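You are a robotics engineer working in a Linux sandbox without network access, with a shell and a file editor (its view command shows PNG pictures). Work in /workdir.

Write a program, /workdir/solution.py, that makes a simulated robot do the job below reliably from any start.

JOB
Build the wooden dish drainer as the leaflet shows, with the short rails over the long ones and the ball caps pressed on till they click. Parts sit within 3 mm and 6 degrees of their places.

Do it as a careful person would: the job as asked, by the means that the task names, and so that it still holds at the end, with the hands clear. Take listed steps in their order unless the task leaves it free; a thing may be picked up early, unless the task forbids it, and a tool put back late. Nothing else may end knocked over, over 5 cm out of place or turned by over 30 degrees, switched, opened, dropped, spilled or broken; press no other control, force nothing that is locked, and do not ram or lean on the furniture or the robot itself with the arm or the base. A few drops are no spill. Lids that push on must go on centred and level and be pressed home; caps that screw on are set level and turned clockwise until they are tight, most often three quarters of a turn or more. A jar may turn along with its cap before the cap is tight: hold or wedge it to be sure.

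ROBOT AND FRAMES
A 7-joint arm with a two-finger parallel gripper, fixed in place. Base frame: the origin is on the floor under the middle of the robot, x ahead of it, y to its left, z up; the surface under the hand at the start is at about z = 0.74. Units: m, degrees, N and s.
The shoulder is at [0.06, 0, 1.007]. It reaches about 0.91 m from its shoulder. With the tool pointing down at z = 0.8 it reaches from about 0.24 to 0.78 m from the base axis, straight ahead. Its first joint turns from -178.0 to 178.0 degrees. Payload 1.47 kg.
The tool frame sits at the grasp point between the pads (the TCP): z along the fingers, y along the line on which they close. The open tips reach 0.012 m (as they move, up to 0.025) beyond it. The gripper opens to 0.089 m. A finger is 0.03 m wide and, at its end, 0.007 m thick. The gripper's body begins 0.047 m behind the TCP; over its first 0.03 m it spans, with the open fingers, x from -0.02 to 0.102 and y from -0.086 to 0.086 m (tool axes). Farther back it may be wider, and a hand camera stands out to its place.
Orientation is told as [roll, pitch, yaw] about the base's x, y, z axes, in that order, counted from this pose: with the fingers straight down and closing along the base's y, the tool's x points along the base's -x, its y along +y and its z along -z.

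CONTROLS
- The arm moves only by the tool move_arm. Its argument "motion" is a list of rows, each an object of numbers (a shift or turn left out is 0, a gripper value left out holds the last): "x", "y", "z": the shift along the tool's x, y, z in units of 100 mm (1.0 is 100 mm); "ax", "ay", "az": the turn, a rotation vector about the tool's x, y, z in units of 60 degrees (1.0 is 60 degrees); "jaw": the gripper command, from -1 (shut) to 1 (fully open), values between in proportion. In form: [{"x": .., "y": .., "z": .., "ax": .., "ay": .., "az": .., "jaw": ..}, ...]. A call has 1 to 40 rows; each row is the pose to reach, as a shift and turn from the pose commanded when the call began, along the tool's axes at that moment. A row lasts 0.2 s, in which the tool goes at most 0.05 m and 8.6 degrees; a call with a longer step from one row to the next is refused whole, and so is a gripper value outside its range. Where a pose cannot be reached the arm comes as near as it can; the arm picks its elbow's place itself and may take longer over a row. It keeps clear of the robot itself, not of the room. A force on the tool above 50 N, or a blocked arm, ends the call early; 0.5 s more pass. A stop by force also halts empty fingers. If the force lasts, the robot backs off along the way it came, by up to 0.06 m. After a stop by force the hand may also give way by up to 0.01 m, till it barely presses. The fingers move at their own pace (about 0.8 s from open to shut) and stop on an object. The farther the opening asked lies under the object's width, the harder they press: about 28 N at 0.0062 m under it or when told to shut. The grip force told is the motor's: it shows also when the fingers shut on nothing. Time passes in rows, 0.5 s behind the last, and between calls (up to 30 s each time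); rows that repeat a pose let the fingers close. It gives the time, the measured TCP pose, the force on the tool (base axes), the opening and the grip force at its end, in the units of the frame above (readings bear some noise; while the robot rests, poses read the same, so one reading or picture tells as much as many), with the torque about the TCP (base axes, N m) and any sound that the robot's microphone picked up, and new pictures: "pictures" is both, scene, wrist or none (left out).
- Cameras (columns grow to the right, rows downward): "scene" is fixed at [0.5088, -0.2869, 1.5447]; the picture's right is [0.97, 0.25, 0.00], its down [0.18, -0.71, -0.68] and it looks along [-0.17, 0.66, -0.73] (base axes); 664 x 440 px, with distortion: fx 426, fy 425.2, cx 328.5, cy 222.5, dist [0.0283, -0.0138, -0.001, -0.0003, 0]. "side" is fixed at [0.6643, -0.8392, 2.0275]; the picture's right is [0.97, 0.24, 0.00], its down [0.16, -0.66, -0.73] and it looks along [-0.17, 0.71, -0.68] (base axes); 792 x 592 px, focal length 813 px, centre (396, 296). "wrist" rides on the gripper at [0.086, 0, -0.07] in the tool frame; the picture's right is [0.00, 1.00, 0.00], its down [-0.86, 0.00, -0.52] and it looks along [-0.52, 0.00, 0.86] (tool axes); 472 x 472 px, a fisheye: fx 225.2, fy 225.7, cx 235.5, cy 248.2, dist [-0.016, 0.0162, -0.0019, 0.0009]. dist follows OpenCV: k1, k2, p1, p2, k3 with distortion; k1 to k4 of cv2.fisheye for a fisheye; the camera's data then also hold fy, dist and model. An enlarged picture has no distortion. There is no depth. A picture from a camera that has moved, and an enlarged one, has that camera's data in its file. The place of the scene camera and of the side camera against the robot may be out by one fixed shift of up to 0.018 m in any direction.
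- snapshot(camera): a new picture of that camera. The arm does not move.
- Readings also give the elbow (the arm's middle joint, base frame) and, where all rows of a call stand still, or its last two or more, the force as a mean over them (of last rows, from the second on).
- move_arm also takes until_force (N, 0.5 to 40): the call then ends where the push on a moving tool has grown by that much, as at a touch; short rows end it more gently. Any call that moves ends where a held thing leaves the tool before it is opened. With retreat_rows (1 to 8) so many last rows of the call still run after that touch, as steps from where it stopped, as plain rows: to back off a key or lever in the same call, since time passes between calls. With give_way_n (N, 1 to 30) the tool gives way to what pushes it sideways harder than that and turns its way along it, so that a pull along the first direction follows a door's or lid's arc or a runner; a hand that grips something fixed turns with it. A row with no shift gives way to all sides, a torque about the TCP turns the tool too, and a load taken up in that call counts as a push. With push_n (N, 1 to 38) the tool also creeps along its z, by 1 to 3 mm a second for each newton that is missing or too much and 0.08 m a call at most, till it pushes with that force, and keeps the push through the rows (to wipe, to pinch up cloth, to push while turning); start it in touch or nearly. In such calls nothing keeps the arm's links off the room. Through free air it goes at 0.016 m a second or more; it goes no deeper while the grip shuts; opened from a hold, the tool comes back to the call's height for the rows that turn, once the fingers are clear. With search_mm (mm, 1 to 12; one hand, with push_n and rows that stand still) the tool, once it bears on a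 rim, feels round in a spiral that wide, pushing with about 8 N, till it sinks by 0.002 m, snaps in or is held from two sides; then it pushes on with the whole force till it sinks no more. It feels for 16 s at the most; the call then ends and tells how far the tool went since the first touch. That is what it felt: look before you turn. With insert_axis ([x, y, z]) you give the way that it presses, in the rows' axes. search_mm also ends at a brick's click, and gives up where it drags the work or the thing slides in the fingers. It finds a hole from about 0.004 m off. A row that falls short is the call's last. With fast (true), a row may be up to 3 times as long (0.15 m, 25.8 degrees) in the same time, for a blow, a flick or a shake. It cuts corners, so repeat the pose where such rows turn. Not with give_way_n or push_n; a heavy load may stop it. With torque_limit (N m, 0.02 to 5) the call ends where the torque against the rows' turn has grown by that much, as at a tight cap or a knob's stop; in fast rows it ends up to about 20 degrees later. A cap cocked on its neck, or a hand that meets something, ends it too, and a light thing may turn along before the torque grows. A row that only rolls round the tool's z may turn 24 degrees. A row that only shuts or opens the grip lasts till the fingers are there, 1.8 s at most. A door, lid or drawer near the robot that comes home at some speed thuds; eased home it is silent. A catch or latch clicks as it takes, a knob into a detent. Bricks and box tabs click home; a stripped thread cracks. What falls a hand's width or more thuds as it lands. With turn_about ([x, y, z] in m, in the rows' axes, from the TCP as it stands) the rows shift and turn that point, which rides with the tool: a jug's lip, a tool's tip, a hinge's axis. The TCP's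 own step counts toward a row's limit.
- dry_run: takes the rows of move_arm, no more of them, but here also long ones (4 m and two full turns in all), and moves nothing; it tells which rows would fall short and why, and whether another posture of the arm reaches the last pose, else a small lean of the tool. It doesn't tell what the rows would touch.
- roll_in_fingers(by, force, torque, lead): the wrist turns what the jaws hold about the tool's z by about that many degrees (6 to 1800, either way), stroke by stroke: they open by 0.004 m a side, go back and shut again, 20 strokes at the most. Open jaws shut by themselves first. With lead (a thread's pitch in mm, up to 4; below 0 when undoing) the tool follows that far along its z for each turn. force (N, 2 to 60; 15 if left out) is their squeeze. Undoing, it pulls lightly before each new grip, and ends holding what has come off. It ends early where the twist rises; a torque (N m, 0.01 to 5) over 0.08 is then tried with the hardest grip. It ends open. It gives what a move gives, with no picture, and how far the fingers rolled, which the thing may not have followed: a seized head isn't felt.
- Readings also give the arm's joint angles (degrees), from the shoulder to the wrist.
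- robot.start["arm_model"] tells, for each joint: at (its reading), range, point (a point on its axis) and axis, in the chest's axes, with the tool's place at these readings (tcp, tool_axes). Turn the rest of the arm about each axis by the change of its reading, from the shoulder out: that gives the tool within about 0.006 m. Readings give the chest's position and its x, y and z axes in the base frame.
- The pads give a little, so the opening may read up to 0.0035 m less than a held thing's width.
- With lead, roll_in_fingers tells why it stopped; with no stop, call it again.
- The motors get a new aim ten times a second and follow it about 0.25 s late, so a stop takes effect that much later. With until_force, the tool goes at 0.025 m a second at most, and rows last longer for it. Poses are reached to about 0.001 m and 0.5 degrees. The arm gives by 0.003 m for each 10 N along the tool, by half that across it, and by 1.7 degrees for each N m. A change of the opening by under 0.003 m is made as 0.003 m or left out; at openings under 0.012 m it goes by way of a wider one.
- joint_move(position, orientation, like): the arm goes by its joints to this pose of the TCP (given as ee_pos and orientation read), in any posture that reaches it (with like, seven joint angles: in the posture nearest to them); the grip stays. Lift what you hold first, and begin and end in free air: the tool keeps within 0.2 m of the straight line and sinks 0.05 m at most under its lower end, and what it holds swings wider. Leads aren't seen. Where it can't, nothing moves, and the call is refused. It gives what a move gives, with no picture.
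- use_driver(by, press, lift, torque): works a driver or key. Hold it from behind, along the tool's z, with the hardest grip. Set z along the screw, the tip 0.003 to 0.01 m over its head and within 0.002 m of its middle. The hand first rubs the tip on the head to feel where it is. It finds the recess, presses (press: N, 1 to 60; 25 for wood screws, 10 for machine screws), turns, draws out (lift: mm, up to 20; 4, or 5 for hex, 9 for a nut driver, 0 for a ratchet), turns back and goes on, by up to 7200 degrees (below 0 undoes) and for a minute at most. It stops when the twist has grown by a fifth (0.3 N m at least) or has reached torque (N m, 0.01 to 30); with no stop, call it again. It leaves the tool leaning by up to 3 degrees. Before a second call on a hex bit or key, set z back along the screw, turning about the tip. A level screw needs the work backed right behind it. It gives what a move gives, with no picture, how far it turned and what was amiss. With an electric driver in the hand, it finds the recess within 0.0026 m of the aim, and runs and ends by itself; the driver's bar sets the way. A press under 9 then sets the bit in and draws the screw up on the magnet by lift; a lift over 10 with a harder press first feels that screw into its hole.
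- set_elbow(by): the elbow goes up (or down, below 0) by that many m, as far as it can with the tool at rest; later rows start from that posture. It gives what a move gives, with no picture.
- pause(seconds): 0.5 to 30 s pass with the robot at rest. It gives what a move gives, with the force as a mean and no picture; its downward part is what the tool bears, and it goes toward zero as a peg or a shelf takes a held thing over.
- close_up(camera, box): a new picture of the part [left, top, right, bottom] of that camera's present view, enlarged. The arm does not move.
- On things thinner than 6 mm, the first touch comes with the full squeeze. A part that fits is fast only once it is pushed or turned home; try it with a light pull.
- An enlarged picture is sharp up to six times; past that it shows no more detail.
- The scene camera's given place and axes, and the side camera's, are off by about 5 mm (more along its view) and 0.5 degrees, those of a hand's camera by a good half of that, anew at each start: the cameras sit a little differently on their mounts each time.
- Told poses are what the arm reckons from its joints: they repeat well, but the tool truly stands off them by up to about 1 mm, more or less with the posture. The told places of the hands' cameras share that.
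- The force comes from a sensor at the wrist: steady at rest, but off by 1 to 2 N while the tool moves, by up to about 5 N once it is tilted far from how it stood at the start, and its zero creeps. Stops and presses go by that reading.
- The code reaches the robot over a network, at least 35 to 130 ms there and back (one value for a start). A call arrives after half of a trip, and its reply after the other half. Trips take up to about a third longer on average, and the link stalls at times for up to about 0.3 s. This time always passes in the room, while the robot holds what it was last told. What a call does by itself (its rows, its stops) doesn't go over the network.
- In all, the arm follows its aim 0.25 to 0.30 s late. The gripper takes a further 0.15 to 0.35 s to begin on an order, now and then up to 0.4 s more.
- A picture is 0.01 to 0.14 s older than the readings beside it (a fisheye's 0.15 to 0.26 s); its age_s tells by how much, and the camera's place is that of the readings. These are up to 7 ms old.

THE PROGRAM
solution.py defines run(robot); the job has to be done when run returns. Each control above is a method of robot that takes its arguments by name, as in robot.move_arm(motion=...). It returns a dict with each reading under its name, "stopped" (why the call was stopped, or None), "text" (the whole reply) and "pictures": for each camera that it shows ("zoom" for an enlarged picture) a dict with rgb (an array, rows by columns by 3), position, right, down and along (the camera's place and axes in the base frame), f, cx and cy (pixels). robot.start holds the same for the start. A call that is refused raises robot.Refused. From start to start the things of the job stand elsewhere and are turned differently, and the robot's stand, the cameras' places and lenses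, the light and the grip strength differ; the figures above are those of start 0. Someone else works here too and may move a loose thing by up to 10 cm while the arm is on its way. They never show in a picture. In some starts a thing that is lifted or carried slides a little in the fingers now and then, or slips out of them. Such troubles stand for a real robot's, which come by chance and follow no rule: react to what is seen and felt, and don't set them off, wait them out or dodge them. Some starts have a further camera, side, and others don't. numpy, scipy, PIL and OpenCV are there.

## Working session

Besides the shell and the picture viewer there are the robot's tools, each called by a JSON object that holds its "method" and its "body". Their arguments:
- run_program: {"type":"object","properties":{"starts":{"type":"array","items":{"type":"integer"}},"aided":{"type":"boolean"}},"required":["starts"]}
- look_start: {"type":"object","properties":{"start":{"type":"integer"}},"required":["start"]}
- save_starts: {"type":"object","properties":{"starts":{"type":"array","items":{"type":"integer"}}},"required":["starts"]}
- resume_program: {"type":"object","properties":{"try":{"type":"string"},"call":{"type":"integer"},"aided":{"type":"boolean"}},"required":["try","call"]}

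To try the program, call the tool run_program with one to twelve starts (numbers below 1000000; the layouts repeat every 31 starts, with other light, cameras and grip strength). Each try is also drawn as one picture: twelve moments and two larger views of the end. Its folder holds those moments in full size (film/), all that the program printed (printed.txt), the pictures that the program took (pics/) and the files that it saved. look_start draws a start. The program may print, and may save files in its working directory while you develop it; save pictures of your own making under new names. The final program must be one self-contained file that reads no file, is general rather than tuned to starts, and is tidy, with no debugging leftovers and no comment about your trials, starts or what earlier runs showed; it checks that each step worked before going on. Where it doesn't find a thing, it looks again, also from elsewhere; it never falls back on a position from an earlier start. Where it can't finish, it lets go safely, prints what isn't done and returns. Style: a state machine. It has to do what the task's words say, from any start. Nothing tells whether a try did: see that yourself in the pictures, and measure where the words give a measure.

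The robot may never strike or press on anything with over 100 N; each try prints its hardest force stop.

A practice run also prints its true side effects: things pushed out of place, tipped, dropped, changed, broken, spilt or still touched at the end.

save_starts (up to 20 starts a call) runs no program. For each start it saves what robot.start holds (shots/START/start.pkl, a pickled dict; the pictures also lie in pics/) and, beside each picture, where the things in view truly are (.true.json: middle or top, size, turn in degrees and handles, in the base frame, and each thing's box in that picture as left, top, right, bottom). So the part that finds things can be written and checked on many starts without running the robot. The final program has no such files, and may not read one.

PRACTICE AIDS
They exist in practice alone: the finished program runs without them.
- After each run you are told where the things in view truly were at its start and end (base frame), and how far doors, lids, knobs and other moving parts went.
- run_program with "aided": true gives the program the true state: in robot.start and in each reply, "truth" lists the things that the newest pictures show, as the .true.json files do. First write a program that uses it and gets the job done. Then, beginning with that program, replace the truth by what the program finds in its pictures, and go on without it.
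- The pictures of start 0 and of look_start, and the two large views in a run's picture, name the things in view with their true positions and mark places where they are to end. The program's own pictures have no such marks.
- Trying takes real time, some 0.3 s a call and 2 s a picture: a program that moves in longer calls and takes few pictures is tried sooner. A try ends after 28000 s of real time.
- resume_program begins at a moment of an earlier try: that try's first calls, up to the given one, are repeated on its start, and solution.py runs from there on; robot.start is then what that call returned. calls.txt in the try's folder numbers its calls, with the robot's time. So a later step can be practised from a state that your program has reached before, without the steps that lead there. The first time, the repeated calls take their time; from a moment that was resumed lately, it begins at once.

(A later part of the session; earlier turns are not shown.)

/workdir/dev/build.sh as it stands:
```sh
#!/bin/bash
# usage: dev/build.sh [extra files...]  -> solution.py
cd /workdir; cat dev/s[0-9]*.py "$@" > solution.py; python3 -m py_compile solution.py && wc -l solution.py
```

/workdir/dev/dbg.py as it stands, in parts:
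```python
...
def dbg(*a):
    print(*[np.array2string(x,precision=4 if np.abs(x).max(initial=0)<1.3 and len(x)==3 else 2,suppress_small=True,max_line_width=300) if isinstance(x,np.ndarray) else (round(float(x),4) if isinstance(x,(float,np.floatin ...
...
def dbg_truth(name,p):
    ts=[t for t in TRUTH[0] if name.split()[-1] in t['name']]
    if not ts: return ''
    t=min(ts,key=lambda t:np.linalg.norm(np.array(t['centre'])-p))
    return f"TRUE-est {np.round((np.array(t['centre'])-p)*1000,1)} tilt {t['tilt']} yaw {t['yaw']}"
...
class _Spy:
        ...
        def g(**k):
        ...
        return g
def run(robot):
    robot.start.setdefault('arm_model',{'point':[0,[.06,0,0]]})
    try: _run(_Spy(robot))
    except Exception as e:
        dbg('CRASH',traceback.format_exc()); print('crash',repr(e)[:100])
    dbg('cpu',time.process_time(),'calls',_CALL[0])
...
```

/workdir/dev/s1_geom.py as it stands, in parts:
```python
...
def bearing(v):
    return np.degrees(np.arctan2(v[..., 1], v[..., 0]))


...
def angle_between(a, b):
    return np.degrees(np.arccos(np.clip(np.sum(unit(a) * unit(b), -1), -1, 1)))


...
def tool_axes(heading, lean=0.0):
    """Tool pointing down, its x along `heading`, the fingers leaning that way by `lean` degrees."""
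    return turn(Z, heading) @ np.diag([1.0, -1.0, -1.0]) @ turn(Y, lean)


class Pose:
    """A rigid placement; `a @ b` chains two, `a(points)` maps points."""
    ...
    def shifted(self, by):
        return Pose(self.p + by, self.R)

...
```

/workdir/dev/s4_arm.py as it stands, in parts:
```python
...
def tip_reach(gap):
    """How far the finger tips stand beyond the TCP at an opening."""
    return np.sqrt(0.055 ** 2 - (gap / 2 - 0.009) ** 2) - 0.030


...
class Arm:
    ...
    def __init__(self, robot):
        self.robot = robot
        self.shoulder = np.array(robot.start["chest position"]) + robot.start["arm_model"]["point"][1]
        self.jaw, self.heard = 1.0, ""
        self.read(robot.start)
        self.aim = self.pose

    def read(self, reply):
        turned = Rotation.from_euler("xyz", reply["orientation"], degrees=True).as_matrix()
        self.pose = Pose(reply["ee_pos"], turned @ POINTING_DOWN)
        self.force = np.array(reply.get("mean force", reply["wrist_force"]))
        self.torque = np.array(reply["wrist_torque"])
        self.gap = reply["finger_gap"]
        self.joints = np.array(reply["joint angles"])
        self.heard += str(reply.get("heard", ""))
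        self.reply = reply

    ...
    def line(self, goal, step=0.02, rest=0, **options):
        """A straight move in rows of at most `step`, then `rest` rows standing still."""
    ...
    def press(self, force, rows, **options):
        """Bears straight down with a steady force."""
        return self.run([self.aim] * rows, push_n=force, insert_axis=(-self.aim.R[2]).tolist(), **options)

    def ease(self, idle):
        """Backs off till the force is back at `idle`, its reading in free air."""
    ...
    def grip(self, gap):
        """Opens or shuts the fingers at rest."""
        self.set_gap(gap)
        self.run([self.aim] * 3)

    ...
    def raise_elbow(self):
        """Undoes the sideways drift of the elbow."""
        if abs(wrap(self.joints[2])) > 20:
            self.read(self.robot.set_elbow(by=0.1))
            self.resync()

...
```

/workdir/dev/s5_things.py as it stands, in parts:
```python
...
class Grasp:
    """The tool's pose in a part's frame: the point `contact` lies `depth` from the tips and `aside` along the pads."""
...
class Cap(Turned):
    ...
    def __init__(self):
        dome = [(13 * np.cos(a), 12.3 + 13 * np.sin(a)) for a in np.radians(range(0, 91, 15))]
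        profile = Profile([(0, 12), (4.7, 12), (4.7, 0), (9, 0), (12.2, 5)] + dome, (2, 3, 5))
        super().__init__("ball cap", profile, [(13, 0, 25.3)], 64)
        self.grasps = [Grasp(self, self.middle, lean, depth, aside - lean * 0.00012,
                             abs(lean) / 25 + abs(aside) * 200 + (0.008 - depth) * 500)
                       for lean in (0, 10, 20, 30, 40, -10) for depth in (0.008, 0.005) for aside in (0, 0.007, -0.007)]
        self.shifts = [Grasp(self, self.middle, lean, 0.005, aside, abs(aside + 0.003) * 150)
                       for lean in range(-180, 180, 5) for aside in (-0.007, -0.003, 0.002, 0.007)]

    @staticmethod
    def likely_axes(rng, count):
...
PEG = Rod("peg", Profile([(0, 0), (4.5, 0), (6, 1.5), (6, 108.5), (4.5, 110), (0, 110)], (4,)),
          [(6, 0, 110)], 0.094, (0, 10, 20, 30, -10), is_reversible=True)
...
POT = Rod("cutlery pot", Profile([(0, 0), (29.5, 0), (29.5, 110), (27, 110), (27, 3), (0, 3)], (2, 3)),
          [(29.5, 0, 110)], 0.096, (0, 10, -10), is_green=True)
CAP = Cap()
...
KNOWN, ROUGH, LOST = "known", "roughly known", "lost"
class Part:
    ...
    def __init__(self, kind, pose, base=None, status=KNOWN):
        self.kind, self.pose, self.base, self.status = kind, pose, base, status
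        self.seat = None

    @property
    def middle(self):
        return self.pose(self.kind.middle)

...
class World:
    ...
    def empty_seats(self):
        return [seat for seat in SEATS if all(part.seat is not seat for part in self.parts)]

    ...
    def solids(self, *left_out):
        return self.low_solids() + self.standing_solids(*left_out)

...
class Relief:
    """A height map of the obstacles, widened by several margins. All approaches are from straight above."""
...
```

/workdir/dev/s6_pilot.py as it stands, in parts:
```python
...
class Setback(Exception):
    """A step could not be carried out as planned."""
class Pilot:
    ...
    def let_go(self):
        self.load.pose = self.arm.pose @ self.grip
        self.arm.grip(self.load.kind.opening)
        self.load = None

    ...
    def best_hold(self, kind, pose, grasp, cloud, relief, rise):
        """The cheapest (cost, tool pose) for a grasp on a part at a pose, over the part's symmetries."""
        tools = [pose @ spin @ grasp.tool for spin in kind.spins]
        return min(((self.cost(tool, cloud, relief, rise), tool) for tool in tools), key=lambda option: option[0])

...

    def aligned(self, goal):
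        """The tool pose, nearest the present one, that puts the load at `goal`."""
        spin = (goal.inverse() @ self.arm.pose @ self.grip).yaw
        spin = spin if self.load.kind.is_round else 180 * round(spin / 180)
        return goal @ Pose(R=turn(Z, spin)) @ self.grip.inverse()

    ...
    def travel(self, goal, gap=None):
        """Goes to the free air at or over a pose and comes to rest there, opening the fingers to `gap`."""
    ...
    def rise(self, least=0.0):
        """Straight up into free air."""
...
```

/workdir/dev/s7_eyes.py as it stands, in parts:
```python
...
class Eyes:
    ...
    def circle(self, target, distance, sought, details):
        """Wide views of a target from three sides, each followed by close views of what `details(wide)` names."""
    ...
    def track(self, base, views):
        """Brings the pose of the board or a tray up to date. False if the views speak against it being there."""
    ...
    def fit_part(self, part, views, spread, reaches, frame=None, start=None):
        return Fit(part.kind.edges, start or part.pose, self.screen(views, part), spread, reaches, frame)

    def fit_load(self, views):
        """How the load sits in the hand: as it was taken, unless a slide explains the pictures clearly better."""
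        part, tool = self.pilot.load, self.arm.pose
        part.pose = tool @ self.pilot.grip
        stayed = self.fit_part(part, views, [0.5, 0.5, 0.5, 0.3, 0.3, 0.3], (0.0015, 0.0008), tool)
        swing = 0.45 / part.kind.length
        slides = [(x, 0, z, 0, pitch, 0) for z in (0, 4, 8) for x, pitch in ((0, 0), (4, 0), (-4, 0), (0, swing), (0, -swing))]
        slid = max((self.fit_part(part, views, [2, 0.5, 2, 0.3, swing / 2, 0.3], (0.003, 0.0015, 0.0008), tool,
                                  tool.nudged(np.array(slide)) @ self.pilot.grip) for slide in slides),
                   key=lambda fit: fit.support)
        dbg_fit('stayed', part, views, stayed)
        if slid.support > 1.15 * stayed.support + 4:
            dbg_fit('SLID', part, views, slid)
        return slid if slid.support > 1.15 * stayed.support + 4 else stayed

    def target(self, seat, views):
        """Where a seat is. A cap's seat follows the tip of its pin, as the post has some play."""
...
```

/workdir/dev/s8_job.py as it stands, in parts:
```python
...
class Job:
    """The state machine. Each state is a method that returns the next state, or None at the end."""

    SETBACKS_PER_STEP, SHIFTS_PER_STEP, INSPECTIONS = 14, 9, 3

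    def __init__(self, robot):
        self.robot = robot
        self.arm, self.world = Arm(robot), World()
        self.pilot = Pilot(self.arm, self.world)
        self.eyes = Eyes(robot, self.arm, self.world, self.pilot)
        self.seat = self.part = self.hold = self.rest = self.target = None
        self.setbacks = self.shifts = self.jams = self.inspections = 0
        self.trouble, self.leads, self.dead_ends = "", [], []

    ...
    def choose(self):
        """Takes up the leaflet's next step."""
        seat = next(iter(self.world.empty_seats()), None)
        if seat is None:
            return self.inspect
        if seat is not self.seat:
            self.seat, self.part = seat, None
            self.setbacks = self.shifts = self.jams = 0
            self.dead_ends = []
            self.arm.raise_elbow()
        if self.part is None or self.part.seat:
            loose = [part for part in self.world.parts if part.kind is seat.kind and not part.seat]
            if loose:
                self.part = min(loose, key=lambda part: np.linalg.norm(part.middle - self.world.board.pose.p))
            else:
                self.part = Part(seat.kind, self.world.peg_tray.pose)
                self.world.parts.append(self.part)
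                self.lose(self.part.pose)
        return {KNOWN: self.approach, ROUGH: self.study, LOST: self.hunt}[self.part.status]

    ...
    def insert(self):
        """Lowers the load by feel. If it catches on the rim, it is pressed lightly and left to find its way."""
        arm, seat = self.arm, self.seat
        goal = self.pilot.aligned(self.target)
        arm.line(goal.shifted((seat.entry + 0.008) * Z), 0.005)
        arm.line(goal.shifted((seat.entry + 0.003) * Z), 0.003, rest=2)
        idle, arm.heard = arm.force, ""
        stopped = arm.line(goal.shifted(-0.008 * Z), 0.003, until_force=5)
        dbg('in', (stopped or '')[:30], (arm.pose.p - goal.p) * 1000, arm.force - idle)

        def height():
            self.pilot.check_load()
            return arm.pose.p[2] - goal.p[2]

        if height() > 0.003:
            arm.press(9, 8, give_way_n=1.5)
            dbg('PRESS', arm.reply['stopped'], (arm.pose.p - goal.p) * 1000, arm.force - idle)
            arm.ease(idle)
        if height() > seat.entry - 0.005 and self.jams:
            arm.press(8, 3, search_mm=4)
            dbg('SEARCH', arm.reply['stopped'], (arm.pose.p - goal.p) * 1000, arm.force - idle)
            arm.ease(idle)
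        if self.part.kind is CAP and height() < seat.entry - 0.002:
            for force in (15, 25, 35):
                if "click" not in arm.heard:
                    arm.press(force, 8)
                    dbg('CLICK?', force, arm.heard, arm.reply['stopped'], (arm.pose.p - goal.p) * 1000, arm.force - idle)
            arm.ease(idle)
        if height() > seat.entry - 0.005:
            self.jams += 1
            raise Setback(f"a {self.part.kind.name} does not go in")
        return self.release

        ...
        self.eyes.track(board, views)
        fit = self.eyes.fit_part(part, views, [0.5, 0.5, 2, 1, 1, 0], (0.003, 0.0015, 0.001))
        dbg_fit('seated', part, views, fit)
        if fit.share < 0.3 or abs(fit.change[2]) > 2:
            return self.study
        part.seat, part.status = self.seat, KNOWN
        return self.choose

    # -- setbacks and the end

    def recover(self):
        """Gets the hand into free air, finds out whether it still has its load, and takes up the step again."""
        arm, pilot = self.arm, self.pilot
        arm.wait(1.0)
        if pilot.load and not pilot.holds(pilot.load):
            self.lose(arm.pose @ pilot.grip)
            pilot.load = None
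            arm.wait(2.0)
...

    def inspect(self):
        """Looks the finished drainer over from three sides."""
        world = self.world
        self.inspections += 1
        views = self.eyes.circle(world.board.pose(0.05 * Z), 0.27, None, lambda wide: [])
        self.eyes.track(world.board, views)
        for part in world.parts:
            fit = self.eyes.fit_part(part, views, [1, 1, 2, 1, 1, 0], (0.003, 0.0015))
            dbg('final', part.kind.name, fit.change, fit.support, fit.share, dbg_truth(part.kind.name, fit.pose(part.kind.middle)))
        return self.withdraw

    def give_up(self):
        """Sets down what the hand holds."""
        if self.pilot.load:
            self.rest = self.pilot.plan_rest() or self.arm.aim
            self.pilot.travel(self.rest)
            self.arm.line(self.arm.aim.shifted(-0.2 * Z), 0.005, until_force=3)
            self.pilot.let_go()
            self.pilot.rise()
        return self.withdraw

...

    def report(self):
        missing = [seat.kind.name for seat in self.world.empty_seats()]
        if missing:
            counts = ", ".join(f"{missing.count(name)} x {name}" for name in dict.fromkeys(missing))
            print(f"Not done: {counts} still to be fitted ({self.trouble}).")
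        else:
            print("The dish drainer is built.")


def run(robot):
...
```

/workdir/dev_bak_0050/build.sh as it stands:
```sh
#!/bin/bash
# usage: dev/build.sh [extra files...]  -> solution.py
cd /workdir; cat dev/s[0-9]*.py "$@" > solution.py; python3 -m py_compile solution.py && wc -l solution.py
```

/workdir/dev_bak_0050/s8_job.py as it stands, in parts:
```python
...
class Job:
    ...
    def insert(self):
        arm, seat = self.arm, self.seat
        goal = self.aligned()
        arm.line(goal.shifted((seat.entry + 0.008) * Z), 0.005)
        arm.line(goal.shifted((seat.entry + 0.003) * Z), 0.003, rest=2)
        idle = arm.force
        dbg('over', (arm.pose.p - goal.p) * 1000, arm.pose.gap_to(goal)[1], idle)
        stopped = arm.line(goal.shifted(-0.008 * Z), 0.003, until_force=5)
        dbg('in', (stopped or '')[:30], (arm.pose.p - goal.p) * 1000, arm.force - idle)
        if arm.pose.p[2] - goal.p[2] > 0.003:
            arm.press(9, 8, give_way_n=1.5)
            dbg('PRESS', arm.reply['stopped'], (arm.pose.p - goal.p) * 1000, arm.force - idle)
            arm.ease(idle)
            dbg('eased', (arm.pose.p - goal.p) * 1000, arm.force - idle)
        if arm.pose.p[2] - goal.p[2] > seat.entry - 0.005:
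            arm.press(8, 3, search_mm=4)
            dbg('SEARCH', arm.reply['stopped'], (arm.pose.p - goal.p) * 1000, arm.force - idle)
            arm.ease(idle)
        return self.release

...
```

```bash
cd /workdir && cat > dev/e8.py <<'EOF'

_insert=Job.insert
_K=[0]
def _ins(self):
    if self.part.kind is not CAP: return _insert(self)
    arm,seat=self.arm,self.seat
    _K[0]+=1
    goal=self.pilot.aligned(self.target)
    arm.line(goal.shifted((seat.entry+.008)*Z),.005); arm.line(goal.shifted((seat.entry+.003)*Z),.003,rest=2)
    idle=arm.force; arm.heard=''
    def say(t,ref): dbg('   X',t,(arm.pose.p-ref.p)*1000,arm.force-idle,arm.gap,arm.heard,(arm.reply['stopped'] or '')[:60])
    arm.line(goal.shifted(-.008*Z),.003,until_force=8); say('in',goal)
    arm.press(9,8); say('p9',goal); dbg(arm.reply['text'])
    arm.ease(idle); say('eased',goal)
    def pull(g):
        for h in (1,2,3,4,6):
            arm.line(g.shifted(h*.001*Z),.003,rest=2); say(f'pull{h}',g)
            if (arm.force-idle)[2]<-4: break
        arm.line(g,.003,rest=2); say('back',g)
    if _K[0]==1: pull(arm.aim)
    held=arm.aim
    self.pilot.let_go(); arm.line(arm.aim.shifted(.035*Z),.01,rest=1); arm.grip(0)
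    top=self.target(CAP.height*Z)
    tool=Pose(top,tool_axes(bearing(arm.aim.R[:,0]),0)); tool=tool.shifted(tip_reach(0)*Z)
    arm.line(tool.shifted(.008*Z),.005,rest=2); idle=arm.force
    arm.line(tool.shifted(-.006*Z),.002,until_force=3); say('touch',tool)
    for f in (8,14,20,26,32,38):
        arm.press(f,10); say(f'press{f}',tool)
    dbg(arm.reply['text'])
    arm.ease(idle); say('eased',tool)
    arm.line(tool.shifted(.008*Z),.005,rest=2)
    arm.line(tool.shifted(-.006*Z),.002,until_force=3); say('touch2',tool)
    arm.line(tool.shifted(.02*Z),.005,rest=1); arm.grip(CAP.opening)
    arm.line(held.shifted(.03*Z),.01); arm.line(held,.005,rest=2); idle=arm.force; arm.grip(0); say('regrip',held)
    pull(held)
    self.pilot.load=self.part
    if _K[0]==2: return None
    return self.release
_ins.__name__='insert'; Job.insert=_ins
EOF
dev/build.sh dev/dbg.py dev/r_state.py dev/e8.py
```

```text
1999 solution.py
```

{"method": "resume_program", "body": {"try": "014_start10", "call": 296, "aided": true}}

```text
start 10: the program ran to its end; ended at 778 s after 142 calls; force stops 0; side effects: drainer knob2 is still touched; picture: runs/016_start10/film.png
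truly, at the start (base frame, m): drilled drainer board middle [0.531, 0.138, 0.752], turned -98.0 degrees; plate peg middle [0.46, -0.095, 0.807], turned -90.0 degrees; plate peg middle [0.46, -0.165, 0.807], turned -90.0 degrees; plate peg middle [0.46, -0.235, 0.807], turned -90.0 degrees; plate peg middle [0.52, -0.095, 0.807], turned -90.0 degrees; plate peg middle [0.52, -0.165, 0.807], turned -90.0 degrees; plate peg middle [0.52, -0.235, 0.807], turned -90.0 degrees; corner post middle [0.6, -0.078, 0.8], turned -90.0 degrees; corner post middle [0.6, -0.136, 0.8], turned -90.0 degrees; corner post middle [0.6, -0.194, 0.8], turned -90.0 degrees; corner post middle [0.6, -0.252, 0.8], turned -90.0 degrees; long rail middle [0.505, 0.591, 0.767], turned -11.0 degrees; short rail middle [0.494, 0.536, 0.767], turned -11.0 degrees; long rail middle [0.484, 0.481, 0.767], turned -11.0 degrees; short rail middle [0.473, 0.426, 0.767], turned -11.0 degrees; cutlery pot middle [0.37, -0.225, 0.807], turned -90.0 degrees
truly, at the end (base frame, m): drilled drainer board middle [0.531, 0.138, 0.752], turned -98.0 degrees; plate peg middle [0.577, 0.176, 0.801], turned -24.0 degrees; plate peg middle [0.504, 0.231, 0.801], turned -54.0 degrees; plate peg middle [0.491, 0.144, 0.801], turned -8.0 degrees; plate peg middle [0.583, 0.219, 0.801], turned -54.0 degrees; plate peg middle [0.57, 0.132, 0.801], turned -23.0 degrees; plate peg middle [0.498, 0.187, 0.801], turned -8.0 degrees; corner post middle [0.651, 0.254, 0.794], turned 7.0 degrees; corner post middle [0.613, -0.008, 0.794], turned -23.0 degrees; corner post middle [0.449, 0.283, 0.794], turned 81.0 degrees; corner post middle [0.411, 0.022, 0.794], turned -53.0 degrees; long rail middle [0.431, 0.153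, 0.815], turned 82.0 degrees; short rail middle [0.512, 0.007, 0.825], turned 172.0 degrees; long rail middle [0.632, 0.123, 0.815], turned -98.0 degrees; short rail middle [0.55, 0.268, 0.825], turned -8.0 degrees; cutlery pot middle [0.37, -0.225, 0.807], turned -90.0 degrees
```

```bash
cd /workdir && grep -v -E '^(ball|==|board|goal|down None|   pic|approach|   state)' runs/016_start10/debug.txt | cut -c1-170 | head -150; cat runs/016_start10/printed.txt
```

```text
measure 0.8822 [(0.88, 2), (0.82, 8), (0.81, 8), (0.81, 16), (0.81, 7), (0.79, 12), (0.79, 24)] [0.03 0.03 0.06 0.52 0.61 0.  ]
study ball cap [ 0.2836 -0.2638  0.7395] [-0.07  0.02 -0.26  0.23 -1.62  0.  ] 266 0.6891
hold 7.3543 [-50.38   0.34   0.77   0.    -0.    35.38]
shut 0.0257 [0.57 0.13 0.52] [-0.03  0.08 -0.01]
stayed ball cap [0.6492 0.2527 0.8646] [-0.76 -0.28  0.76  0.04 -0.25 -0.01] 136 0.657
pin post [0.6511 0.2539 0.748 ] [-0.52 -0.18  0.    0.13 -0.06  0.  ] 105 0.8268
   X in [1.2039 0.0929 0.5594] [-0.22  0.12  0.82] 0.0257  stopped in row 8: the force on the tool changed by as much a
   X p9 [1.5  0.79 0.06] [-0.66 -0.4   7.35] 0.0257  
time_s: 552.6
ee_pos: [0.6461, 0.2521, 0.8604]
orientation: [0.2, 0.9, -158.3]
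wrist_force: [0.1, -0.5, 9.2]
mean force: [0.16, -0.62, 7.63]
wrist_torque: [0.01, 0.03, -0.02]
finger_gap: 0.0257
finger_force: 25.0
joint angles: [3.8, 41.2, 27.4, 80.7, -20.2, 62.2, 12.8]
elbow: [0.2861, 0.0389, 1.197]
joints allow a turn about the tool's z of: [180.0, -200.0]
chest position: [-0.0001, -0.0002, 1.0068]
chest axes: [[1.0, 0.0, 0.0002], [0.0, 1.0, 0.0001], [-0.0002, -0.0001, 1.0]]
   X eased [0.1039 0.1929 0.2594] [-0.01  0.12  1.04] 0.0257  
   X pull1 [-0.7 -0.5  1.1] [ 0.15  0.18 -0.03] 0.0257  
   X pull2 [-0.9 -0.6  1.9] [ 0.12  0.09 -0.17] 0.0257  
   X pull3 [-0.5 -0.4  3.1] [ 0.07  0.05 -0.17] 0.0257  
   X pull4 [-0.5 -0.5  4. ] [-0.01 -0.01 -0.23] 0.0257  
   X pull6 [-0.8 -0.3  5.8] [ 0.02  0.02 -0.15] 0.0257  
   X back [-0.8 -0.5 -0.1] [0.09 0.   0.07] 0.0257  
   X touch [-0.8179 -0.1759  0.3414] [-0.19 -0.14  0.47] 0.0  stopped in row 7: the force on the tool changed by as much a
   X press8 [ 0.8821  0.5241 -0.1586] [-0.7  -0.41  6.73] 0.0  
   X press14 [2.18 0.82 0.04] [-1.03 -0.72 12.67] 0.0  
   !! call 339 move_arm None snap
   X press20 [ 2.28  0.92 -1.06] [-1.67 -1.24 18.44] 0.0 snap 
   X press26 [ 3.68  1.42 -0.96] [-2.08 -1.91 24.77] 0.0 snap 
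   X press32 [ 5.98  1.82 -0.96] [-2.4  -2.26 30.61] 0.0 snap 
   X press38 [ 6.48  2.22 -0.96] [-2.22 -2.43 36.75] 0.0 snap 
time_s: 589.0
ee_pos: [0.6574, 0.2563, 0.8786]
orientation: [0.0, 1.9, -158.3]
wrist_force: [-1.5, -2.6, 37.6]
mean force: [-1.43, -2.49, 37.08]
wrist_torque: [-0.04, 0.15, -0.02]
finger_gap: 0.0
finger_force: 19.6
joint angles: [5.0, 41.9, 26.7, 76.4, -19.5, 64.3, 12.0]
elbow: [0.2879, 0.0439, 1.194]
joints allow a turn about the tool's z of: [180.0, -200.0]
chest position: [-0.0009, -0.0004, 1.007]
chest axes: [[1.0, 0.0, 0.0009], [0.0, 1.0, 0.0004], [-0.0009, -0.0004, 1.0]]
   X eased [-0.7179 -0.8759 -1.0586] [0.42 0.62 2.15] 0.0 snap 
   X touch2 [-0.1179 -0.6759 -0.8586] [-0.09 -0.04  0.67] 0.0 snap stopped in row 8: the force on the tool changed by as much a
   X regrip [-0.4 -0.7  0.1] [-0.02 -0.06  0.07] 0.0257 snap 
   X pull1 [-0.3 -0.8  0.8] [-0.05 -0.01  0.01] 0.0257 snap 
   X pull2 [ 0.  -0.7  1.6] [-0.09 -0.05 -0.02] 0.0257 snap 
   X pull3 [ 0.  -0.8  2.4] [-0.03 -0.08 -0.7 ] 0.0257 snap 
   X pull4 [-0.1 -1.   3.3] [-0.11 -0.04 -0.81] 0.0257 snap 
   X pull6 [-0.2 -0.7  5.8] [-0.23 -0.14 -1.23] 0.0257 snap 
   X back [-0.2 -0.8  0.1] [-0.09 -0.04  0.4 ] 0.0257 snap 
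seated ball cap [0.6509 0.2537 0.8289] [-0.25 -0.16 -1.09 -0.39 -0.16  0.  ] 68 0.5574
measure 0.8174 [(0.82, 85), (0.76, 83), (0.73, 26), (0.72, 25), (0.72, 37), (0.72, 40), (0.71, 30)] [0.05 0.04 0.04 0.24 0.26 0.  ]
study ball cap [ 0.4224 -0.3591  0.7514] [ 0.03  0.01  0.01 -0.55 -0.51  0.  ] 286 0.5162
shift inf 9.904
hold 9.904 [-43.07   0.5    0.77 -10.27  10.85 134.64]
shut 0.0257 [ 0.66 -0.14  0.65] [ 0.01  0.03 -0.02]
rest None [ 0.08  0.22 -6.49] [ 0.7 -0.9  0.5]
measure 0.8875 [(0.89, 1), (0.8, 3), (0.78, 10), (0.77, 12), (0.77, 9), (0.77, 15), (0.77, 8)] [0.03 0.03 0.05 0.56 0.52 0.  ]
study ball cap [ 0.5218 -0.2347  0.7665] [-0.03 -0.09 -0.17 -0.86  0.93  0.  ] 257 0.6523
hold 2.587 [-26.98   0.52   0.8    0.    -0.    -3.02]
shut 0.0257 [0.68 0.09 0.55] [-0.03  0.09 -0.02]
stayed ball cap [ 0.6119 -0.0082  0.8652] [-0.57 -0.26  0.64  0.02 -0.25 -0.  ] 146 0.7604
pin post [ 0.613  -0.0071  0.748 ] [-0.09 -0.11  0.    0.19 -0.04  0.  ] 84 0.7119
   X in [ 1.0399 -0.1318  0.1698] [-0.26  0.14  1.21] 0.0257  stopped in row 8: the force on the tool changed by as much a
   X p9 [ 1.54 -0.23 -0.33] [-0.71 -0.12  7.01] 0.0257  
time_s: 725.3
ee_pos: [0.6148, -0.0074, 0.86]
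orientation: [0.3, 0.7, -173.5]
wrist_force: [0.1, -0.2, 8.8]
mean force: [0.05, -0.06, 7.5]
wrist_torque: [-0.05, 0.09, -0.03]
finger_gap: 0.0257
finger_force: 24.3
joint angles: [-9.0, 22.6, 9.2, 106.2, -4.8, 50.9, -3.9]
elbow: [0.2199, -0.017, 1.2582]
joints allow a turn about the tool's z of: [190.0, -200.0]
chest position: [-0.0003, -0.0001, 1.007]
chest axes: [[1.0, 0.0, 0.0002], [0.0, 1.0, 0.0], [-0.0002, 0.0, 1.0]]
   X eased [ 0.3399  0.1682 -0.4302] [-0.2  -0.27  0.67] 0.0257  
   !! call 415 move_arm stopped in row 6: the force on the tool changed by as much as was asked; the commanded pose now lies on the row's line, as far along as the tool g
   X touch [-1.2272  0.0967  0.3414] [-0.12  0.12  0.29] 0.0 snap stopped in row 6: the force on the tool changed by as much a
   X press8 [0.7728 0.2967 0.3414] [-0.96 -0.25  7.1 ] 0.0 snap 
   X press14 [ 2.87 -0.    0.24] [-1.35 -0.08 12.65] 0.0 snap 
   X press20 [3.87 0.3  0.34] [-1.57 -0.16 18.85] 0.0 snap 
   X press26 [5.57 0.2  0.34] [-1.81 -0.11 24.82] 0.0 snap 
   X press32 [ 6.97 -0.   -0.06] [-2.35 -0.03 30.77] 0.0 snap 
   X press38 [7.87 0.6  0.14] [-3.37  0.06 36.96] 0.0 snap 
time_s: 752.1
ee_pos: [0.6206, -0.0064, 0.8797]
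orientation: [0.2, 2.1, -173.4]
wrist_force: [-2.4, 0.4, 38.3]
mean force: [-2.55, 0.04, 37.37]
wrist_torque: [-0.07, 0.15, -0.01]
finger_gap: 0.0
finger_force: 19.1
joint angles: [-9.0, 21.2, 9.2, 105.0, -4.2, 52.0, -4.4]
elbow: [0.214, -0.0159, 1.2611]
joints allow a turn about the tool's z of: [190.0, -200.0]
chest position: [-0.001, -0.0001, 1.0068]
chest axes: [[1.0, 0.0, 0.0009], [0.0, 1.0, 0.0], [-0.0009, 0.0, 1.0]]
   X eased [-1.0272  0.0967  0.2414] [0.17 0.06 0.73] 0.0 snap 
   X touch2 [-0.1272 -0.5033  0.3414] [-0.12  0.22  0.49] 0.0 snap stopped in row 7: the force on the tool changed by as much a
   X regrip [-0.2 -0.1  0.1] [-0.01  0.12  0.14] 0.0257 snap 
   X pull1 [-0.3  0.   0.8] [-0.03  0.11  0.09] 0.0257 snap 
   X pull2 [-0.1  0.   1.7] [-0.05  0.02  0.01] 0.0257 snap 
   X pull3 [ 0.  -0.1  2.7] [-0.01  0.03 -0.59] 0.0257 snap 
   X pull4 [0.  0.  3.4] [-0.02 -0.04 -0.77] 0.0257 snap 
   X pull6 [-0.2  0.2  5.2] [ 0.07  0.06 -0.77] 0.0257 snap 
   X back [ 0.  -0.3  0.1] [-0.38 -0.21  0.98] 0.0257 snap 
cpu 43.4147 calls 438
```

```bash
cd /workdir
python3 - <<'EOF'
import re
def sub(path, old, new, n=1):
    s=open(path).read(); assert s.count(old)>=1,(path,old); s=s.replace(old,new) if n==0 else s.replace(old,new,n); open(path,'w').write(s)
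sub('dev/s4_arm.py','self.jaw, self.heard = 1.0, ""','self.jaw, self.clicked = 1.0, False')
sub('dev/s4_arm.py','''        self.heard += str(reply.get("heard", ""))\n''','''        self.clicked |= any(sound in str(reply.get("heard")) for sound in ("snap", "click"))\n''')
sub('dev/s5_things.py','''                       for lean in range(-180, 180, 5) for aside in (-0.007, -0.003, 0.002, 0.007)]
''','''                       for lean in range(-180, 180, 5) for aside in (-0.007, -0.003, 0.002, 0.007)]
        self.presses = [Grasp(self, self.middle, lean, -self.width / 2) for lean in (0, 10, 20, 30)]
''')
sub('dev/s5_things.py','''        self.seat = None

    @property
    def middle''','''        self.seat = None
        self.is_pressed = False

    @property
    def middle''')
sub('dev/s6_pilot.py','''    def aligned(self, goal):''','''    def pressing_pose(self, cap):
        """The most upright tool pose that sets the shut finger tips on a cap."""
        cloud, relief = self.cloud(0.0), Relief(self.world.solids(cap))
        options = [self.best_hold(CAP, cap.pose, grasp, cloud, relief, 0.04) for grasp in CAP.presses]
        return min(options, key=lambda option: option[0] + angle_between(option[1].R[:, 2], -Z) / 5)[1]

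    def aligned(self, goal):''')
sub('dev/s8_job.py','''        idle, arm.heard = arm.force, ""\n''','''        idle = arm.force\n''')
sub('dev/s8_job.py','''        if self.part.kind is CAP and height() < seat.entry - 0.002:
            for force in (15, 25, 35):
                if "click" not in arm.heard:
                    arm.press(force, 8)
                    dbg('CLICK?', force, arm.heard, arm.reply['stopped'], (arm.pose.p - goal.p) * 1000, arm.force - idle)
            arm.ease(idle)
''','')
sub('dev/s8_job.py','''        """Takes up the leaflet's next step."""
''','''        """Takes up the leaflet's next step."""
        if self.part and self.part.seat and self.part.kind is CAP and not self.part.is_pressed:
            return self.press_cap
''')
sub('dev/s8_job.py','''            self.dead_ends = []
            self.arm.raise_elbow()''','''            self.dead_ends, self.arm.clicked = [], False
            self.arm.raise_elbow()''')
sub('dev/s8_job.py','''    # -- setbacks and the end
''','''    def press_cap(self):
        """Presses on a seated cap with the shut fingers till it clicks."""
        arm, cap = self.arm, self.part
        tool = self.pilot.pressing_pose(cap)
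        self.pilot.travel(tool)
        arm.grip(0)
        arm.line(tool.shifted(0.007 * Z), 0.005, rest=2)
        idle = arm.force
        arm.line(tool.shifted(-0.008 * Z), 0.002, until_force=3)
        dbg('touch', (arm.pose.p - tool.p) * 1000, arm.clicked)
        if abs(arm.pose.p[2] - tool.p[2]) > 0.004:
            cap.seat, cap.status = None, ROUGH
            raise Setback("a ball cap is not felt on its post")
        arm.press(22, 10)
        if not arm.clicked:
            arm.press(34, 10)
        dbg('CLICK', arm.clicked, (arm.pose.p - tool.p) * 1000, arm.force - idle)
        arm.ease(idle)
        self.pilot.rise()
        self.presses += 1
        cap.is_pressed = arm.clicked or self.presses >= self.PRESSES_PER_CAP
        if cap.is_pressed and not arm.clicked:
            self.flaws.append("a ball cap did not click")
        return self.choose

    # -- setbacks and the end
''')
sub('dev/s8_job.py','''    SETBACKS_PER_STEP, SHIFTS_PER_STEP, INSPECTIONS = 14, 9, 3
''','''    SETBACKS_PER_STEP, SHIFTS_PER_STEP, PRESSES_PER_CAP, INSPECTIONS = 14, 9, 3, 3
''')
sub('dev/s8_job.py','''        self.setbacks = self.shifts = self.jams = self.inspections = 0
        self.trouble, self.leads, self.dead_ends = "", [], []''','''        self.setbacks = self.shifts = self.jams = self.presses = self.inspections = 0
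        self.trouble, self.leads, self.dead_ends, self.flaws = "", [], [], []''')
sub('dev/s8_job.py','''            self.setbacks = self.shifts = self.jams = 0
''','''            self.setbacks = self.shifts = self.jams = self.presses = 0
''')
s=open('dev/s8_job.py').read()
a=s.index('    def inspect(self):'); b=s.index('    def give_up(self):')
s=s[:a]+'''    def inspect(self):
        """Looks the finished drainer over from three sides, and goes back to a peg or pot that is out of place."""
        world = self.world
        self.inspections += 1
        views = self.eyes.circle(world.board.pose(0.05 * Z), 0.27, None, lambda wide: [])
        self.eyes.track(world.board, views)
        astray = [part for part in world.parts if part.seat and self.eyes.is_astray(part, views)]
        unpinned = [part for part in astray if part.kind in (PEG, POT)]
        if unpinned and self.inspections < self.INSPECTIONS:
            for part in unpinned:
                part.seat, part.status = None, ROUGH
            return self.choose
        self.flaws += [f"a {part.kind.name} seems out of place" for part in astray]
        return self.withdraw

'''+s[b:]
a=s.index('    def report(self):'); b=s.index('def run(robot):')
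s=s[:a]+'''    def report(self):
        missing = [seat.kind.name for seat in self.world.empty_seats()]
        if missing:
            counts = ", ".join(f"{missing.count(name)} x {name}" for name in dict.fromkeys(missing))
            self.flaws.append(f"{counts} still to be fitted ({self.trouble})")
        print(f"Not done: {'; '.join(self.flaws)}." if self.flaws else "The dish drainer is built.")


'''+s[b:]
open('dev/s8_job.py','w').write(s)
sub('dev/s7_eyes.py','''    def fit_load(self, views):''','''    def is_astray(self, part, views):
        """Whether views speak against a part being in its seat."""
        fit = self.fit_part(part, views, [1, 1, 2, 1, 1, 0], (0.003, 0.0015))
        dbg('final', part.kind.name, fit.change, fit.support, fit.share, dbg_truth(part.kind.name, fit.pose(part.kind.middle)))
        return fit.in_sight > 30 and (fit.share < 0.25 or np.linalg.norm(fit.change[:3]) > 3)

    def fit_load(self, views):''')
EOF
dev/build.sh dev/dbg.py
```

```text
1988 solution.py
```

{"method": "run_program", "body": {"starts": [33,35,36,37,38,39], "aided": true}}

```text
start 33: the program ran to its end; ended at 1090 s after 561 calls; force stops 0; side effects: none; picture: runs/017_start33/film.png
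truly, at the start (base frame, m): drilled drainer board middle [0.526, 0.03, 0.752], turned -93.0 degrees; plate peg middle [0.46, -0.195, 0.807], turned -90.0 degrees; plate peg middle [0.46, -0.265, 0.807], turned -90.0 degrees; plate peg middle [0.46, -0.335, 0.807], turned -90.0 degrees; plate peg middle [0.52, -0.195, 0.807], turned -90.0 degrees; plate peg middle [0.52, -0.265, 0.807], turned -90.0 degrees; plate peg middle [0.52, -0.335, 0.807], turned -90.0 degrees; corner post middle [0.6, -0.178, 0.8], turned -90.0 degrees; corner post middle [0.6, -0.236, 0.8], turned -90.0 degrees; corner post middle [0.6, -0.294, 0.8], turned -90.0 degrees; corner post middle [0.6, -0.352, 0.8], turned -90.0 degrees; long rail middle [0.467, 0.478, 0.767], turned 4.0 degrees; short rail middle [0.472, 0.422, 0.767], turned 4.0 degrees; long rail middle [0.476, 0.367, 0.767], turned 4.0 degrees; short rail middle [0.481, 0.311, 0.767], turned 4.0 degrees; cutlery pot middle [0.369, -0.3, 0.807], turned 162.0 degrees
truly, at the end (base frame, m): drilled drainer board middle [0.526, 0.03, 0.752], turned -93.0 degrees; plate peg middle [0.568, 0.072, 0.801], turned -1.0 degrees; plate peg middle [0.49, 0.12, 0.801], turned -63.0 degrees; plate peg middle [0.486, 0.032, 0.801], turned 12.0 degrees; plate peg middle [0.57, 0.116, 0.801], turned -48.0 degrees; plate peg middle [0.566, 0.028, 0.801], turned -3.0 degrees; plate peg middle [0.488, 0.076, 0.801], turned 171.0 degrees; corner post middle [0.635, 0.157, 0.794], turned -1.0 degrees; corner post middle [0.621, -0.107, 0.794], turned -34.0 degrees; corner post middle [0.431, 0.167, 0.794], turned 87.0 degrees; corner post middle [0.417, -0.096, 0.794], turned -78.0 degrees; long rail middle [0.425, 0.036, 0.815], turned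 -93.0 degrees; short rail middle [0.519, -0.101, 0.825], turned -3.0 degrees; long rail middle [0.629, 0.025, 0.815], turned -93.0 degrees; short rail middle [0.533, 0.163, 0.825], turned -3.0 degrees; cutlery pot middle [0.523, -0.042, 0.801], turned 113.0 degrees
The dish drainer is built.

start 35: the program ran to its end; ended at 879 s after 484 calls; force stops 0; side effects: none; picture: runs/017_start35/film.png
truly, at the start (base frame, m): drilled drainer board middle [0.437, 0.092, 0.752], turned -86.0 degrees; plate peg middle [0.41, -0.145, 0.807], turned -90.0 degrees; plate peg middle [0.41, -0.215, 0.807], turned -90.0 degrees; plate peg middle [0.41, -0.285, 0.807], turned -90.0 degrees; plate peg middle [0.47, -0.145, 0.807], turned -90.0 degrees; plate peg middle [0.47, -0.215, 0.807], turned -90.0 degrees; plate peg middle [0.47, -0.285, 0.807], turned -90.0 degrees; corner post middle [0.55, -0.128, 0.8], turned -90.0 degrees; corner post middle [0.55, -0.186, 0.8], turned -90.0 degrees; corner post middle [0.55, -0.244, 0.8], turned -90.0 degrees; corner post middle [0.55, -0.302, 0.8], turned -90.0 degrees; long rail middle [0.434, 0.522, 0.767], turned -9.0 degrees; short rail middle [0.426, 0.466, 0.767], turned -9.0 degrees; long rail middle [0.417, 0.411, 0.767], turned -9.0 degrees; short rail middle [0.408, 0.356, 0.767], turned -9.0 degrees; cutlery pot middle [0.343, -0.219, 0.807], turned -54.0 degrees
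truly, at the end (base frame, m): drilled drainer board middle [0.437, 0.092, 0.752], turned -86.0 degrees; plate peg middle [0.469, 0.182, 0.801], turned -71.0 degrees; plate peg middle [0.477, 0.095, 0.801], turned -11.0 degrees; plate peg middle [0.393, 0.132, 0.801], turned 4.0 degrees; plate peg middle [0.473, 0.139, 0.801], turned -11.0 degrees; plate peg middle [0.39, 0.176, 0.801], turned -23.0 degrees; plate peg middle [0.397, 0.088, 0.801], turned 4.0 degrees; corner post middle [0.528, 0.231, 0.794], turned 4.0 degrees; corner post middle [0.549, -0.032, 0.794], turned -41.0 degrees; corner post middle [0.325, 0.216, 0.794], turned 95.0 degrees; corner post middle [0.345, -0.048, 0.794], turned -71.0 degrees; long rail middle [0.336, 0.084, 0.815], turned 94.0 degrees; short rail middle [0.447, -0.04, 0.825], turned 5.0 degrees; long rail middle [0.539, 0.1, 0.815], turned -85.0 degrees; short rail middle [0.427, 0.223, 0.825], turned 4.0 degrees; cutlery pot middle [0.443, 0.019, 0.801], turned -95.0 degrees
The dish drainer is built.

start 36: the program ran to its end; ended at 935 s after 507 calls; force stops 0; side effects: none; picture: runs/017_start36/film.png
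truly, at the start (base frame, m): drilled drainer board middle [0.423, 0.454, 0.752], turned -48.0 degrees; plate peg middle [0.569, 0.223, 0.807], turned -45.0 degrees; plate peg middle [0.619, 0.173, 0.807], turned -45.0 degrees; plate peg middle [0.668, 0.124, 0.807], turned -45.0 degrees; plate peg middle [0.612, 0.265, 0.807], turned -45.0 degrees; plate peg middle [0.661, 0.216, 0.807], turned -45.0 degrees; plate peg middle [0.711, 0.166, 0.807], turned -45.0 degrees; corner post middle [0.656, 0.334, 0.8], turned -45.0 degrees; corner post middle [0.697, 0.293, 0.8], turned -45.0 degrees; corner post middle [0.738, 0.252, 0.8], turned -45.0 degrees; corner post middle [0.779, 0.211, 0.8], turned -45.0 degrees; long rail middle [0.125, 0.752, 0.767], turned 43.0 degrees; short rail middle [0.163, 0.712, 0.767], turned 43.0 degrees; long rail middle [0.201, 0.671, 0.767], turned 43.0 degrees; short rail middle [0.24, 0.63, 0.767], turned 43.0 degrees; cutlery pot middle [0.584, 0.085, 0.807], turned 114.0 degrees
truly, at the end (base frame, m): drilled drainer board middle [0.423, 0.454, 0.752], turned -48.0 degrees; plate peg middle [0.424, 0.514, 0.801], turned 27.0 degrees; plate peg middle [0.335, 0.493, 0.801], turned -4.0 degrees; plate peg middle [0.394, 0.427, 0.801], turned 42.0 degrees; plate peg middle [0.394, 0.546, 0.801], turned -19.0 degrees; plate peg middle [0.453, 0.481, 0.801], turned 42.0 degrees; plate peg middle [0.364, 0.46, 0.801], turned 42.0 degrees; corner post middle [0.411, 0.621, 0.794], turned 42.0 degrees; corner post middle [0.588, 0.425, 0.794], turned 29.0 degrees; corner post middle [0.259, 0.484, 0.794], turned 12.0 degrees; corner post middle [0.436, 0.288, 0.794], turned 42.0 degrees; long rail middle [0.348, 0.386, 0.815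], turned 132.0 degrees; short rail middle [0.512, 0.356, 0.825], turned 42.0 degrees; long rail middle [0.499, 0.523, 0.815], turned 132.0 degrees; short rail middle [0.335, 0.552, 0.825], turned 42.0 degrees; cutlery pot middle [0.471, 0.401, 0.801], turned -129.0 degrees
The dish drainer is built.

start 37: the program ran to its end; ended at 1023 s after 543 calls; force stops 0; side effects: none; picture: runs/017_start37/film.png
truly, at the start (base frame, m): drilled drainer board middle [0.421, 0.444, 0.752], turned -43.0 degrees; plate peg middle [0.569, 0.223, 0.807], turned -45.0 degrees; plate peg middle [0.619, 0.173, 0.807], turned -45.0 degrees; plate peg middle [0.668, 0.124, 0.807], turned -45.0 degrees; plate peg middle [0.612, 0.265, 0.807], turned -45.0 degrees; plate peg middle [0.661, 0.216, 0.807], turned -45.0 degrees; plate peg middle [0.711, 0.166, 0.807], turned -45.0 degrees; corner post middle [0.656, 0.334, 0.8], turned -45.0 degrees; corner post middle [0.697, 0.293, 0.8], turned -45.0 degrees; corner post middle [0.738, 0.252, 0.8], turned -45.0 degrees; corner post middle [0.779, 0.211, 0.8], turned -45.0 degrees; long rail middle [0.122, 0.734, 0.767], turned 36.0 degrees; short rail middle [0.155, 0.689, 0.767], turned 36.0 degrees; long rail middle [0.188, 0.644, 0.767], turned 36.0 degrees; short rail middle [0.221, 0.598, 0.767], turned 36.0 degrees; cutlery pot middle [0.578, 0.08, 0.807], turned -171.0 degrees
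truly, at the end (base frame, m): drilled drainer board middle [0.421, 0.445, 0.752], turned -43.0 degrees; plate peg middle [0.416, 0.504, 0.801], turned -125.0 degrees; plate peg middle [0.33, 0.475, 0.801], turned 2.0 degrees; plate peg middle [0.394, 0.415, 0.801], turned 47.0 degrees; plate peg middle [0.384, 0.534, 0.801], turned -13.0 degrees; plate peg middle [0.448, 0.474, 0.801], turned 47.0 degrees; plate peg middle [0.362, 0.445, 0.801], turned 47.0 degrees; corner post middle [0.394, 0.609, 0.794], turned 48.0 degrees; corner post middle [0.588, 0.43, 0.794], turned 17.0 degrees; corner post middle [0.255, 0.46, 0.794], turned 18.0 degrees; corner post middle [0.449, 0.28, 0.794], turned -87.0 degrees; long rail middle [0.353, 0.37, 0.815], turned 137.0 degrees; short rail middle [0.519, 0.355, 0.825], turned 47.0 degrees; long rail middle [0.491, 0.52, 0.815], turned 137.0 degrees; short rail middle [0.325, 0.534, 0.825], turned 47.0 degrees; cutlery pot middle [0.476, 0.396, 0.801], turned 131.0 degrees
The dish drainer is built.

start 38: the program ran to its end; ended at 1039 s after 543 calls; force stops 0; side effects: none; picture: runs/017_start38/film.png
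truly, at the start (base frame, m): drilled drainer board middle [0.474, 0.413, 0.752], turned -49.0 degrees; plate peg middle [0.605, 0.187, 0.807], turned -45.0 degrees; plate peg middle [0.654, 0.138, 0.807], turned -45.0 degrees; plate peg middle [0.704, 0.088, 0.807], turned -45.0 degrees; plate peg middle [0.647, 0.23, 0.807], turned -45.0 degrees; plate peg middle [0.697, 0.18, 0.807], turned -45.0 degrees; plate peg middle [0.746, 0.131, 0.807], turned -45.0 degrees; corner post middle [0.692, 0.298, 0.8], turned -45.0 degrees; corner post middle [0.733, 0.257, 0.8], turned -45.0 degrees; corner post middle [0.774, 0.216, 0.8], turned -45.0 degrees; corner post middle [0.815, 0.175, 0.8], turned -45.0 degrees; long rail middle [0.17, 0.682, 0.767], turned 41.0 degrees; short rail middle [0.206, 0.64, 0.767], turned 41.0 degrees; long rail middle [0.243, 0.597, 0.767], turned 41.0 degrees; short rail middle [0.28, 0.555, 0.767], turned 41.0 degrees; cutlery pot middle [0.633, 0.032, 0.807], turned -45.0 degrees
truly, at the end (base frame, m): drilled drainer board middle [0.474, 0.413, 0.752], turned -49.0 degrees; plate peg middle [0.475, 0.472, 0.801], turned 41.0 degrees; plate peg middle [0.386, 0.453, 0.801], turned -4.0 degrees; plate peg middle [0.444, 0.387, 0.801], turned 41.0 degrees; plate peg middle [0.447, 0.505, 0.801], turned -1.0 degrees; plate peg middle [0.504, 0.439, 0.801], turned 43.0 degrees; plate peg middle [0.415, 0.42, 0.801], turned 56.0 degrees; corner post middle [0.465, 0.58, 0.794], turned 85.0 degrees; corner post middle [0.637, 0.38, 0.794], turned -5.0 degrees; corner post middle [0.311, 0.447, 0.794], turned -61.0 degrees; corner post middle [0.483, 0.246, 0.794], turned -94.0 degrees; long rail middle [0.397, 0.346, 0.815],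 turned 131.0 degrees; short rail middle [0.56, 0.313, 0.825], turned 41.0 degrees; long rail middle [0.552, 0.48, 0.815], turned 131.0 degrees; short rail middle [0.388, 0.513, 0.825], turned 41.0 degrees; cutlery pot middle [0.521, 0.359, 0.801], turned -95.0 degrees
The dish drainer is built.

start 39: the program ran to its end; ended at 948 s after 516 calls; force stops 0; side effects: none; picture: runs/017_start39/film.png
truly, at the start (base frame, m): drilled drainer board middle [0.38, 0.507, 0.752], turned -38.0 degrees; plate peg middle [0.499, 0.293, 0.807], turned -45.0 degrees; plate peg middle [0.548, 0.244, 0.807], turned -45.0 degrees; plate peg middle [0.598, 0.194, 0.807], turned -45.0 degrees; plate peg middle [0.541, 0.336, 0.807], turned -45.0 degrees; plate peg middle [0.59, 0.286, 0.807], turned -45.0 degrees; plate peg middle [0.64, 0.237, 0.807], turned -45.0 degrees; corner post middle [0.586, 0.404, 0.8], turned -45.0 degrees; corner post middle [0.627, 0.363, 0.8], turned -45.0 degrees; corner post middle [0.668, 0.322, 0.8], turned -45.0 degrees; corner post middle [0.709, 0.281, 0.8], turned -45.0 degrees; long rail middle [0.041, 0.748, 0.767], turned 46.0 degrees; short rail middle [0.081, 0.709, 0.767], turned 46.0 degrees; long rail middle [0.121, 0.669, 0.767], turned 46.0 degrees; short rail middle [0.161, 0.63, 0.767], turned 46.0 degrees; cutlery pot middle [0.543, 0.164, 0.807], turned -77.0 degrees
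truly, at the end (base frame, m): drilled drainer board middle [0.38, 0.507, 0.752], turned -38.0 degrees; plate peg middle [0.37, 0.566, 0.801], turned 34.0 degrees; plate peg middle [0.286, 0.53, 0.801], turned -53.0 degrees; plate peg middle [0.356, 0.476, 0.801], turned 37.0 degrees; plate peg middle [0.336, 0.593, 0.801], turned -8.0 degrees; plate peg middle [0.405, 0.539, 0.801], turned 37.0 degrees; plate peg middle [0.321, 0.503, 0.801], turned 53.0 degrees; corner post middle [0.339, 0.669, 0.794], turned 52.0 degrees; corner post middle [0.547, 0.507, 0.794], turned 37.0 degrees; corner post middle [0.214, 0.509, 0.794], turned 53.0 degrees; corner post middle [0.422, 0.346, 0.794], turned -41.0 degrees; long rail middle [0.317, 0.428, 0.815], turned 142.0 degrees; short rail middle [0.484, 0.426, 0.825], turned 52.0 degrees; long rail middle [0.444, 0.589, 0.815], turned 142.0 degrees; short rail middle [0.276, 0.589, 0.825], turned 52.0 degrees; cutlery pot middle [0.439, 0.463, 0.801], turned -130.0 degrees
The dish drainer is built.
```

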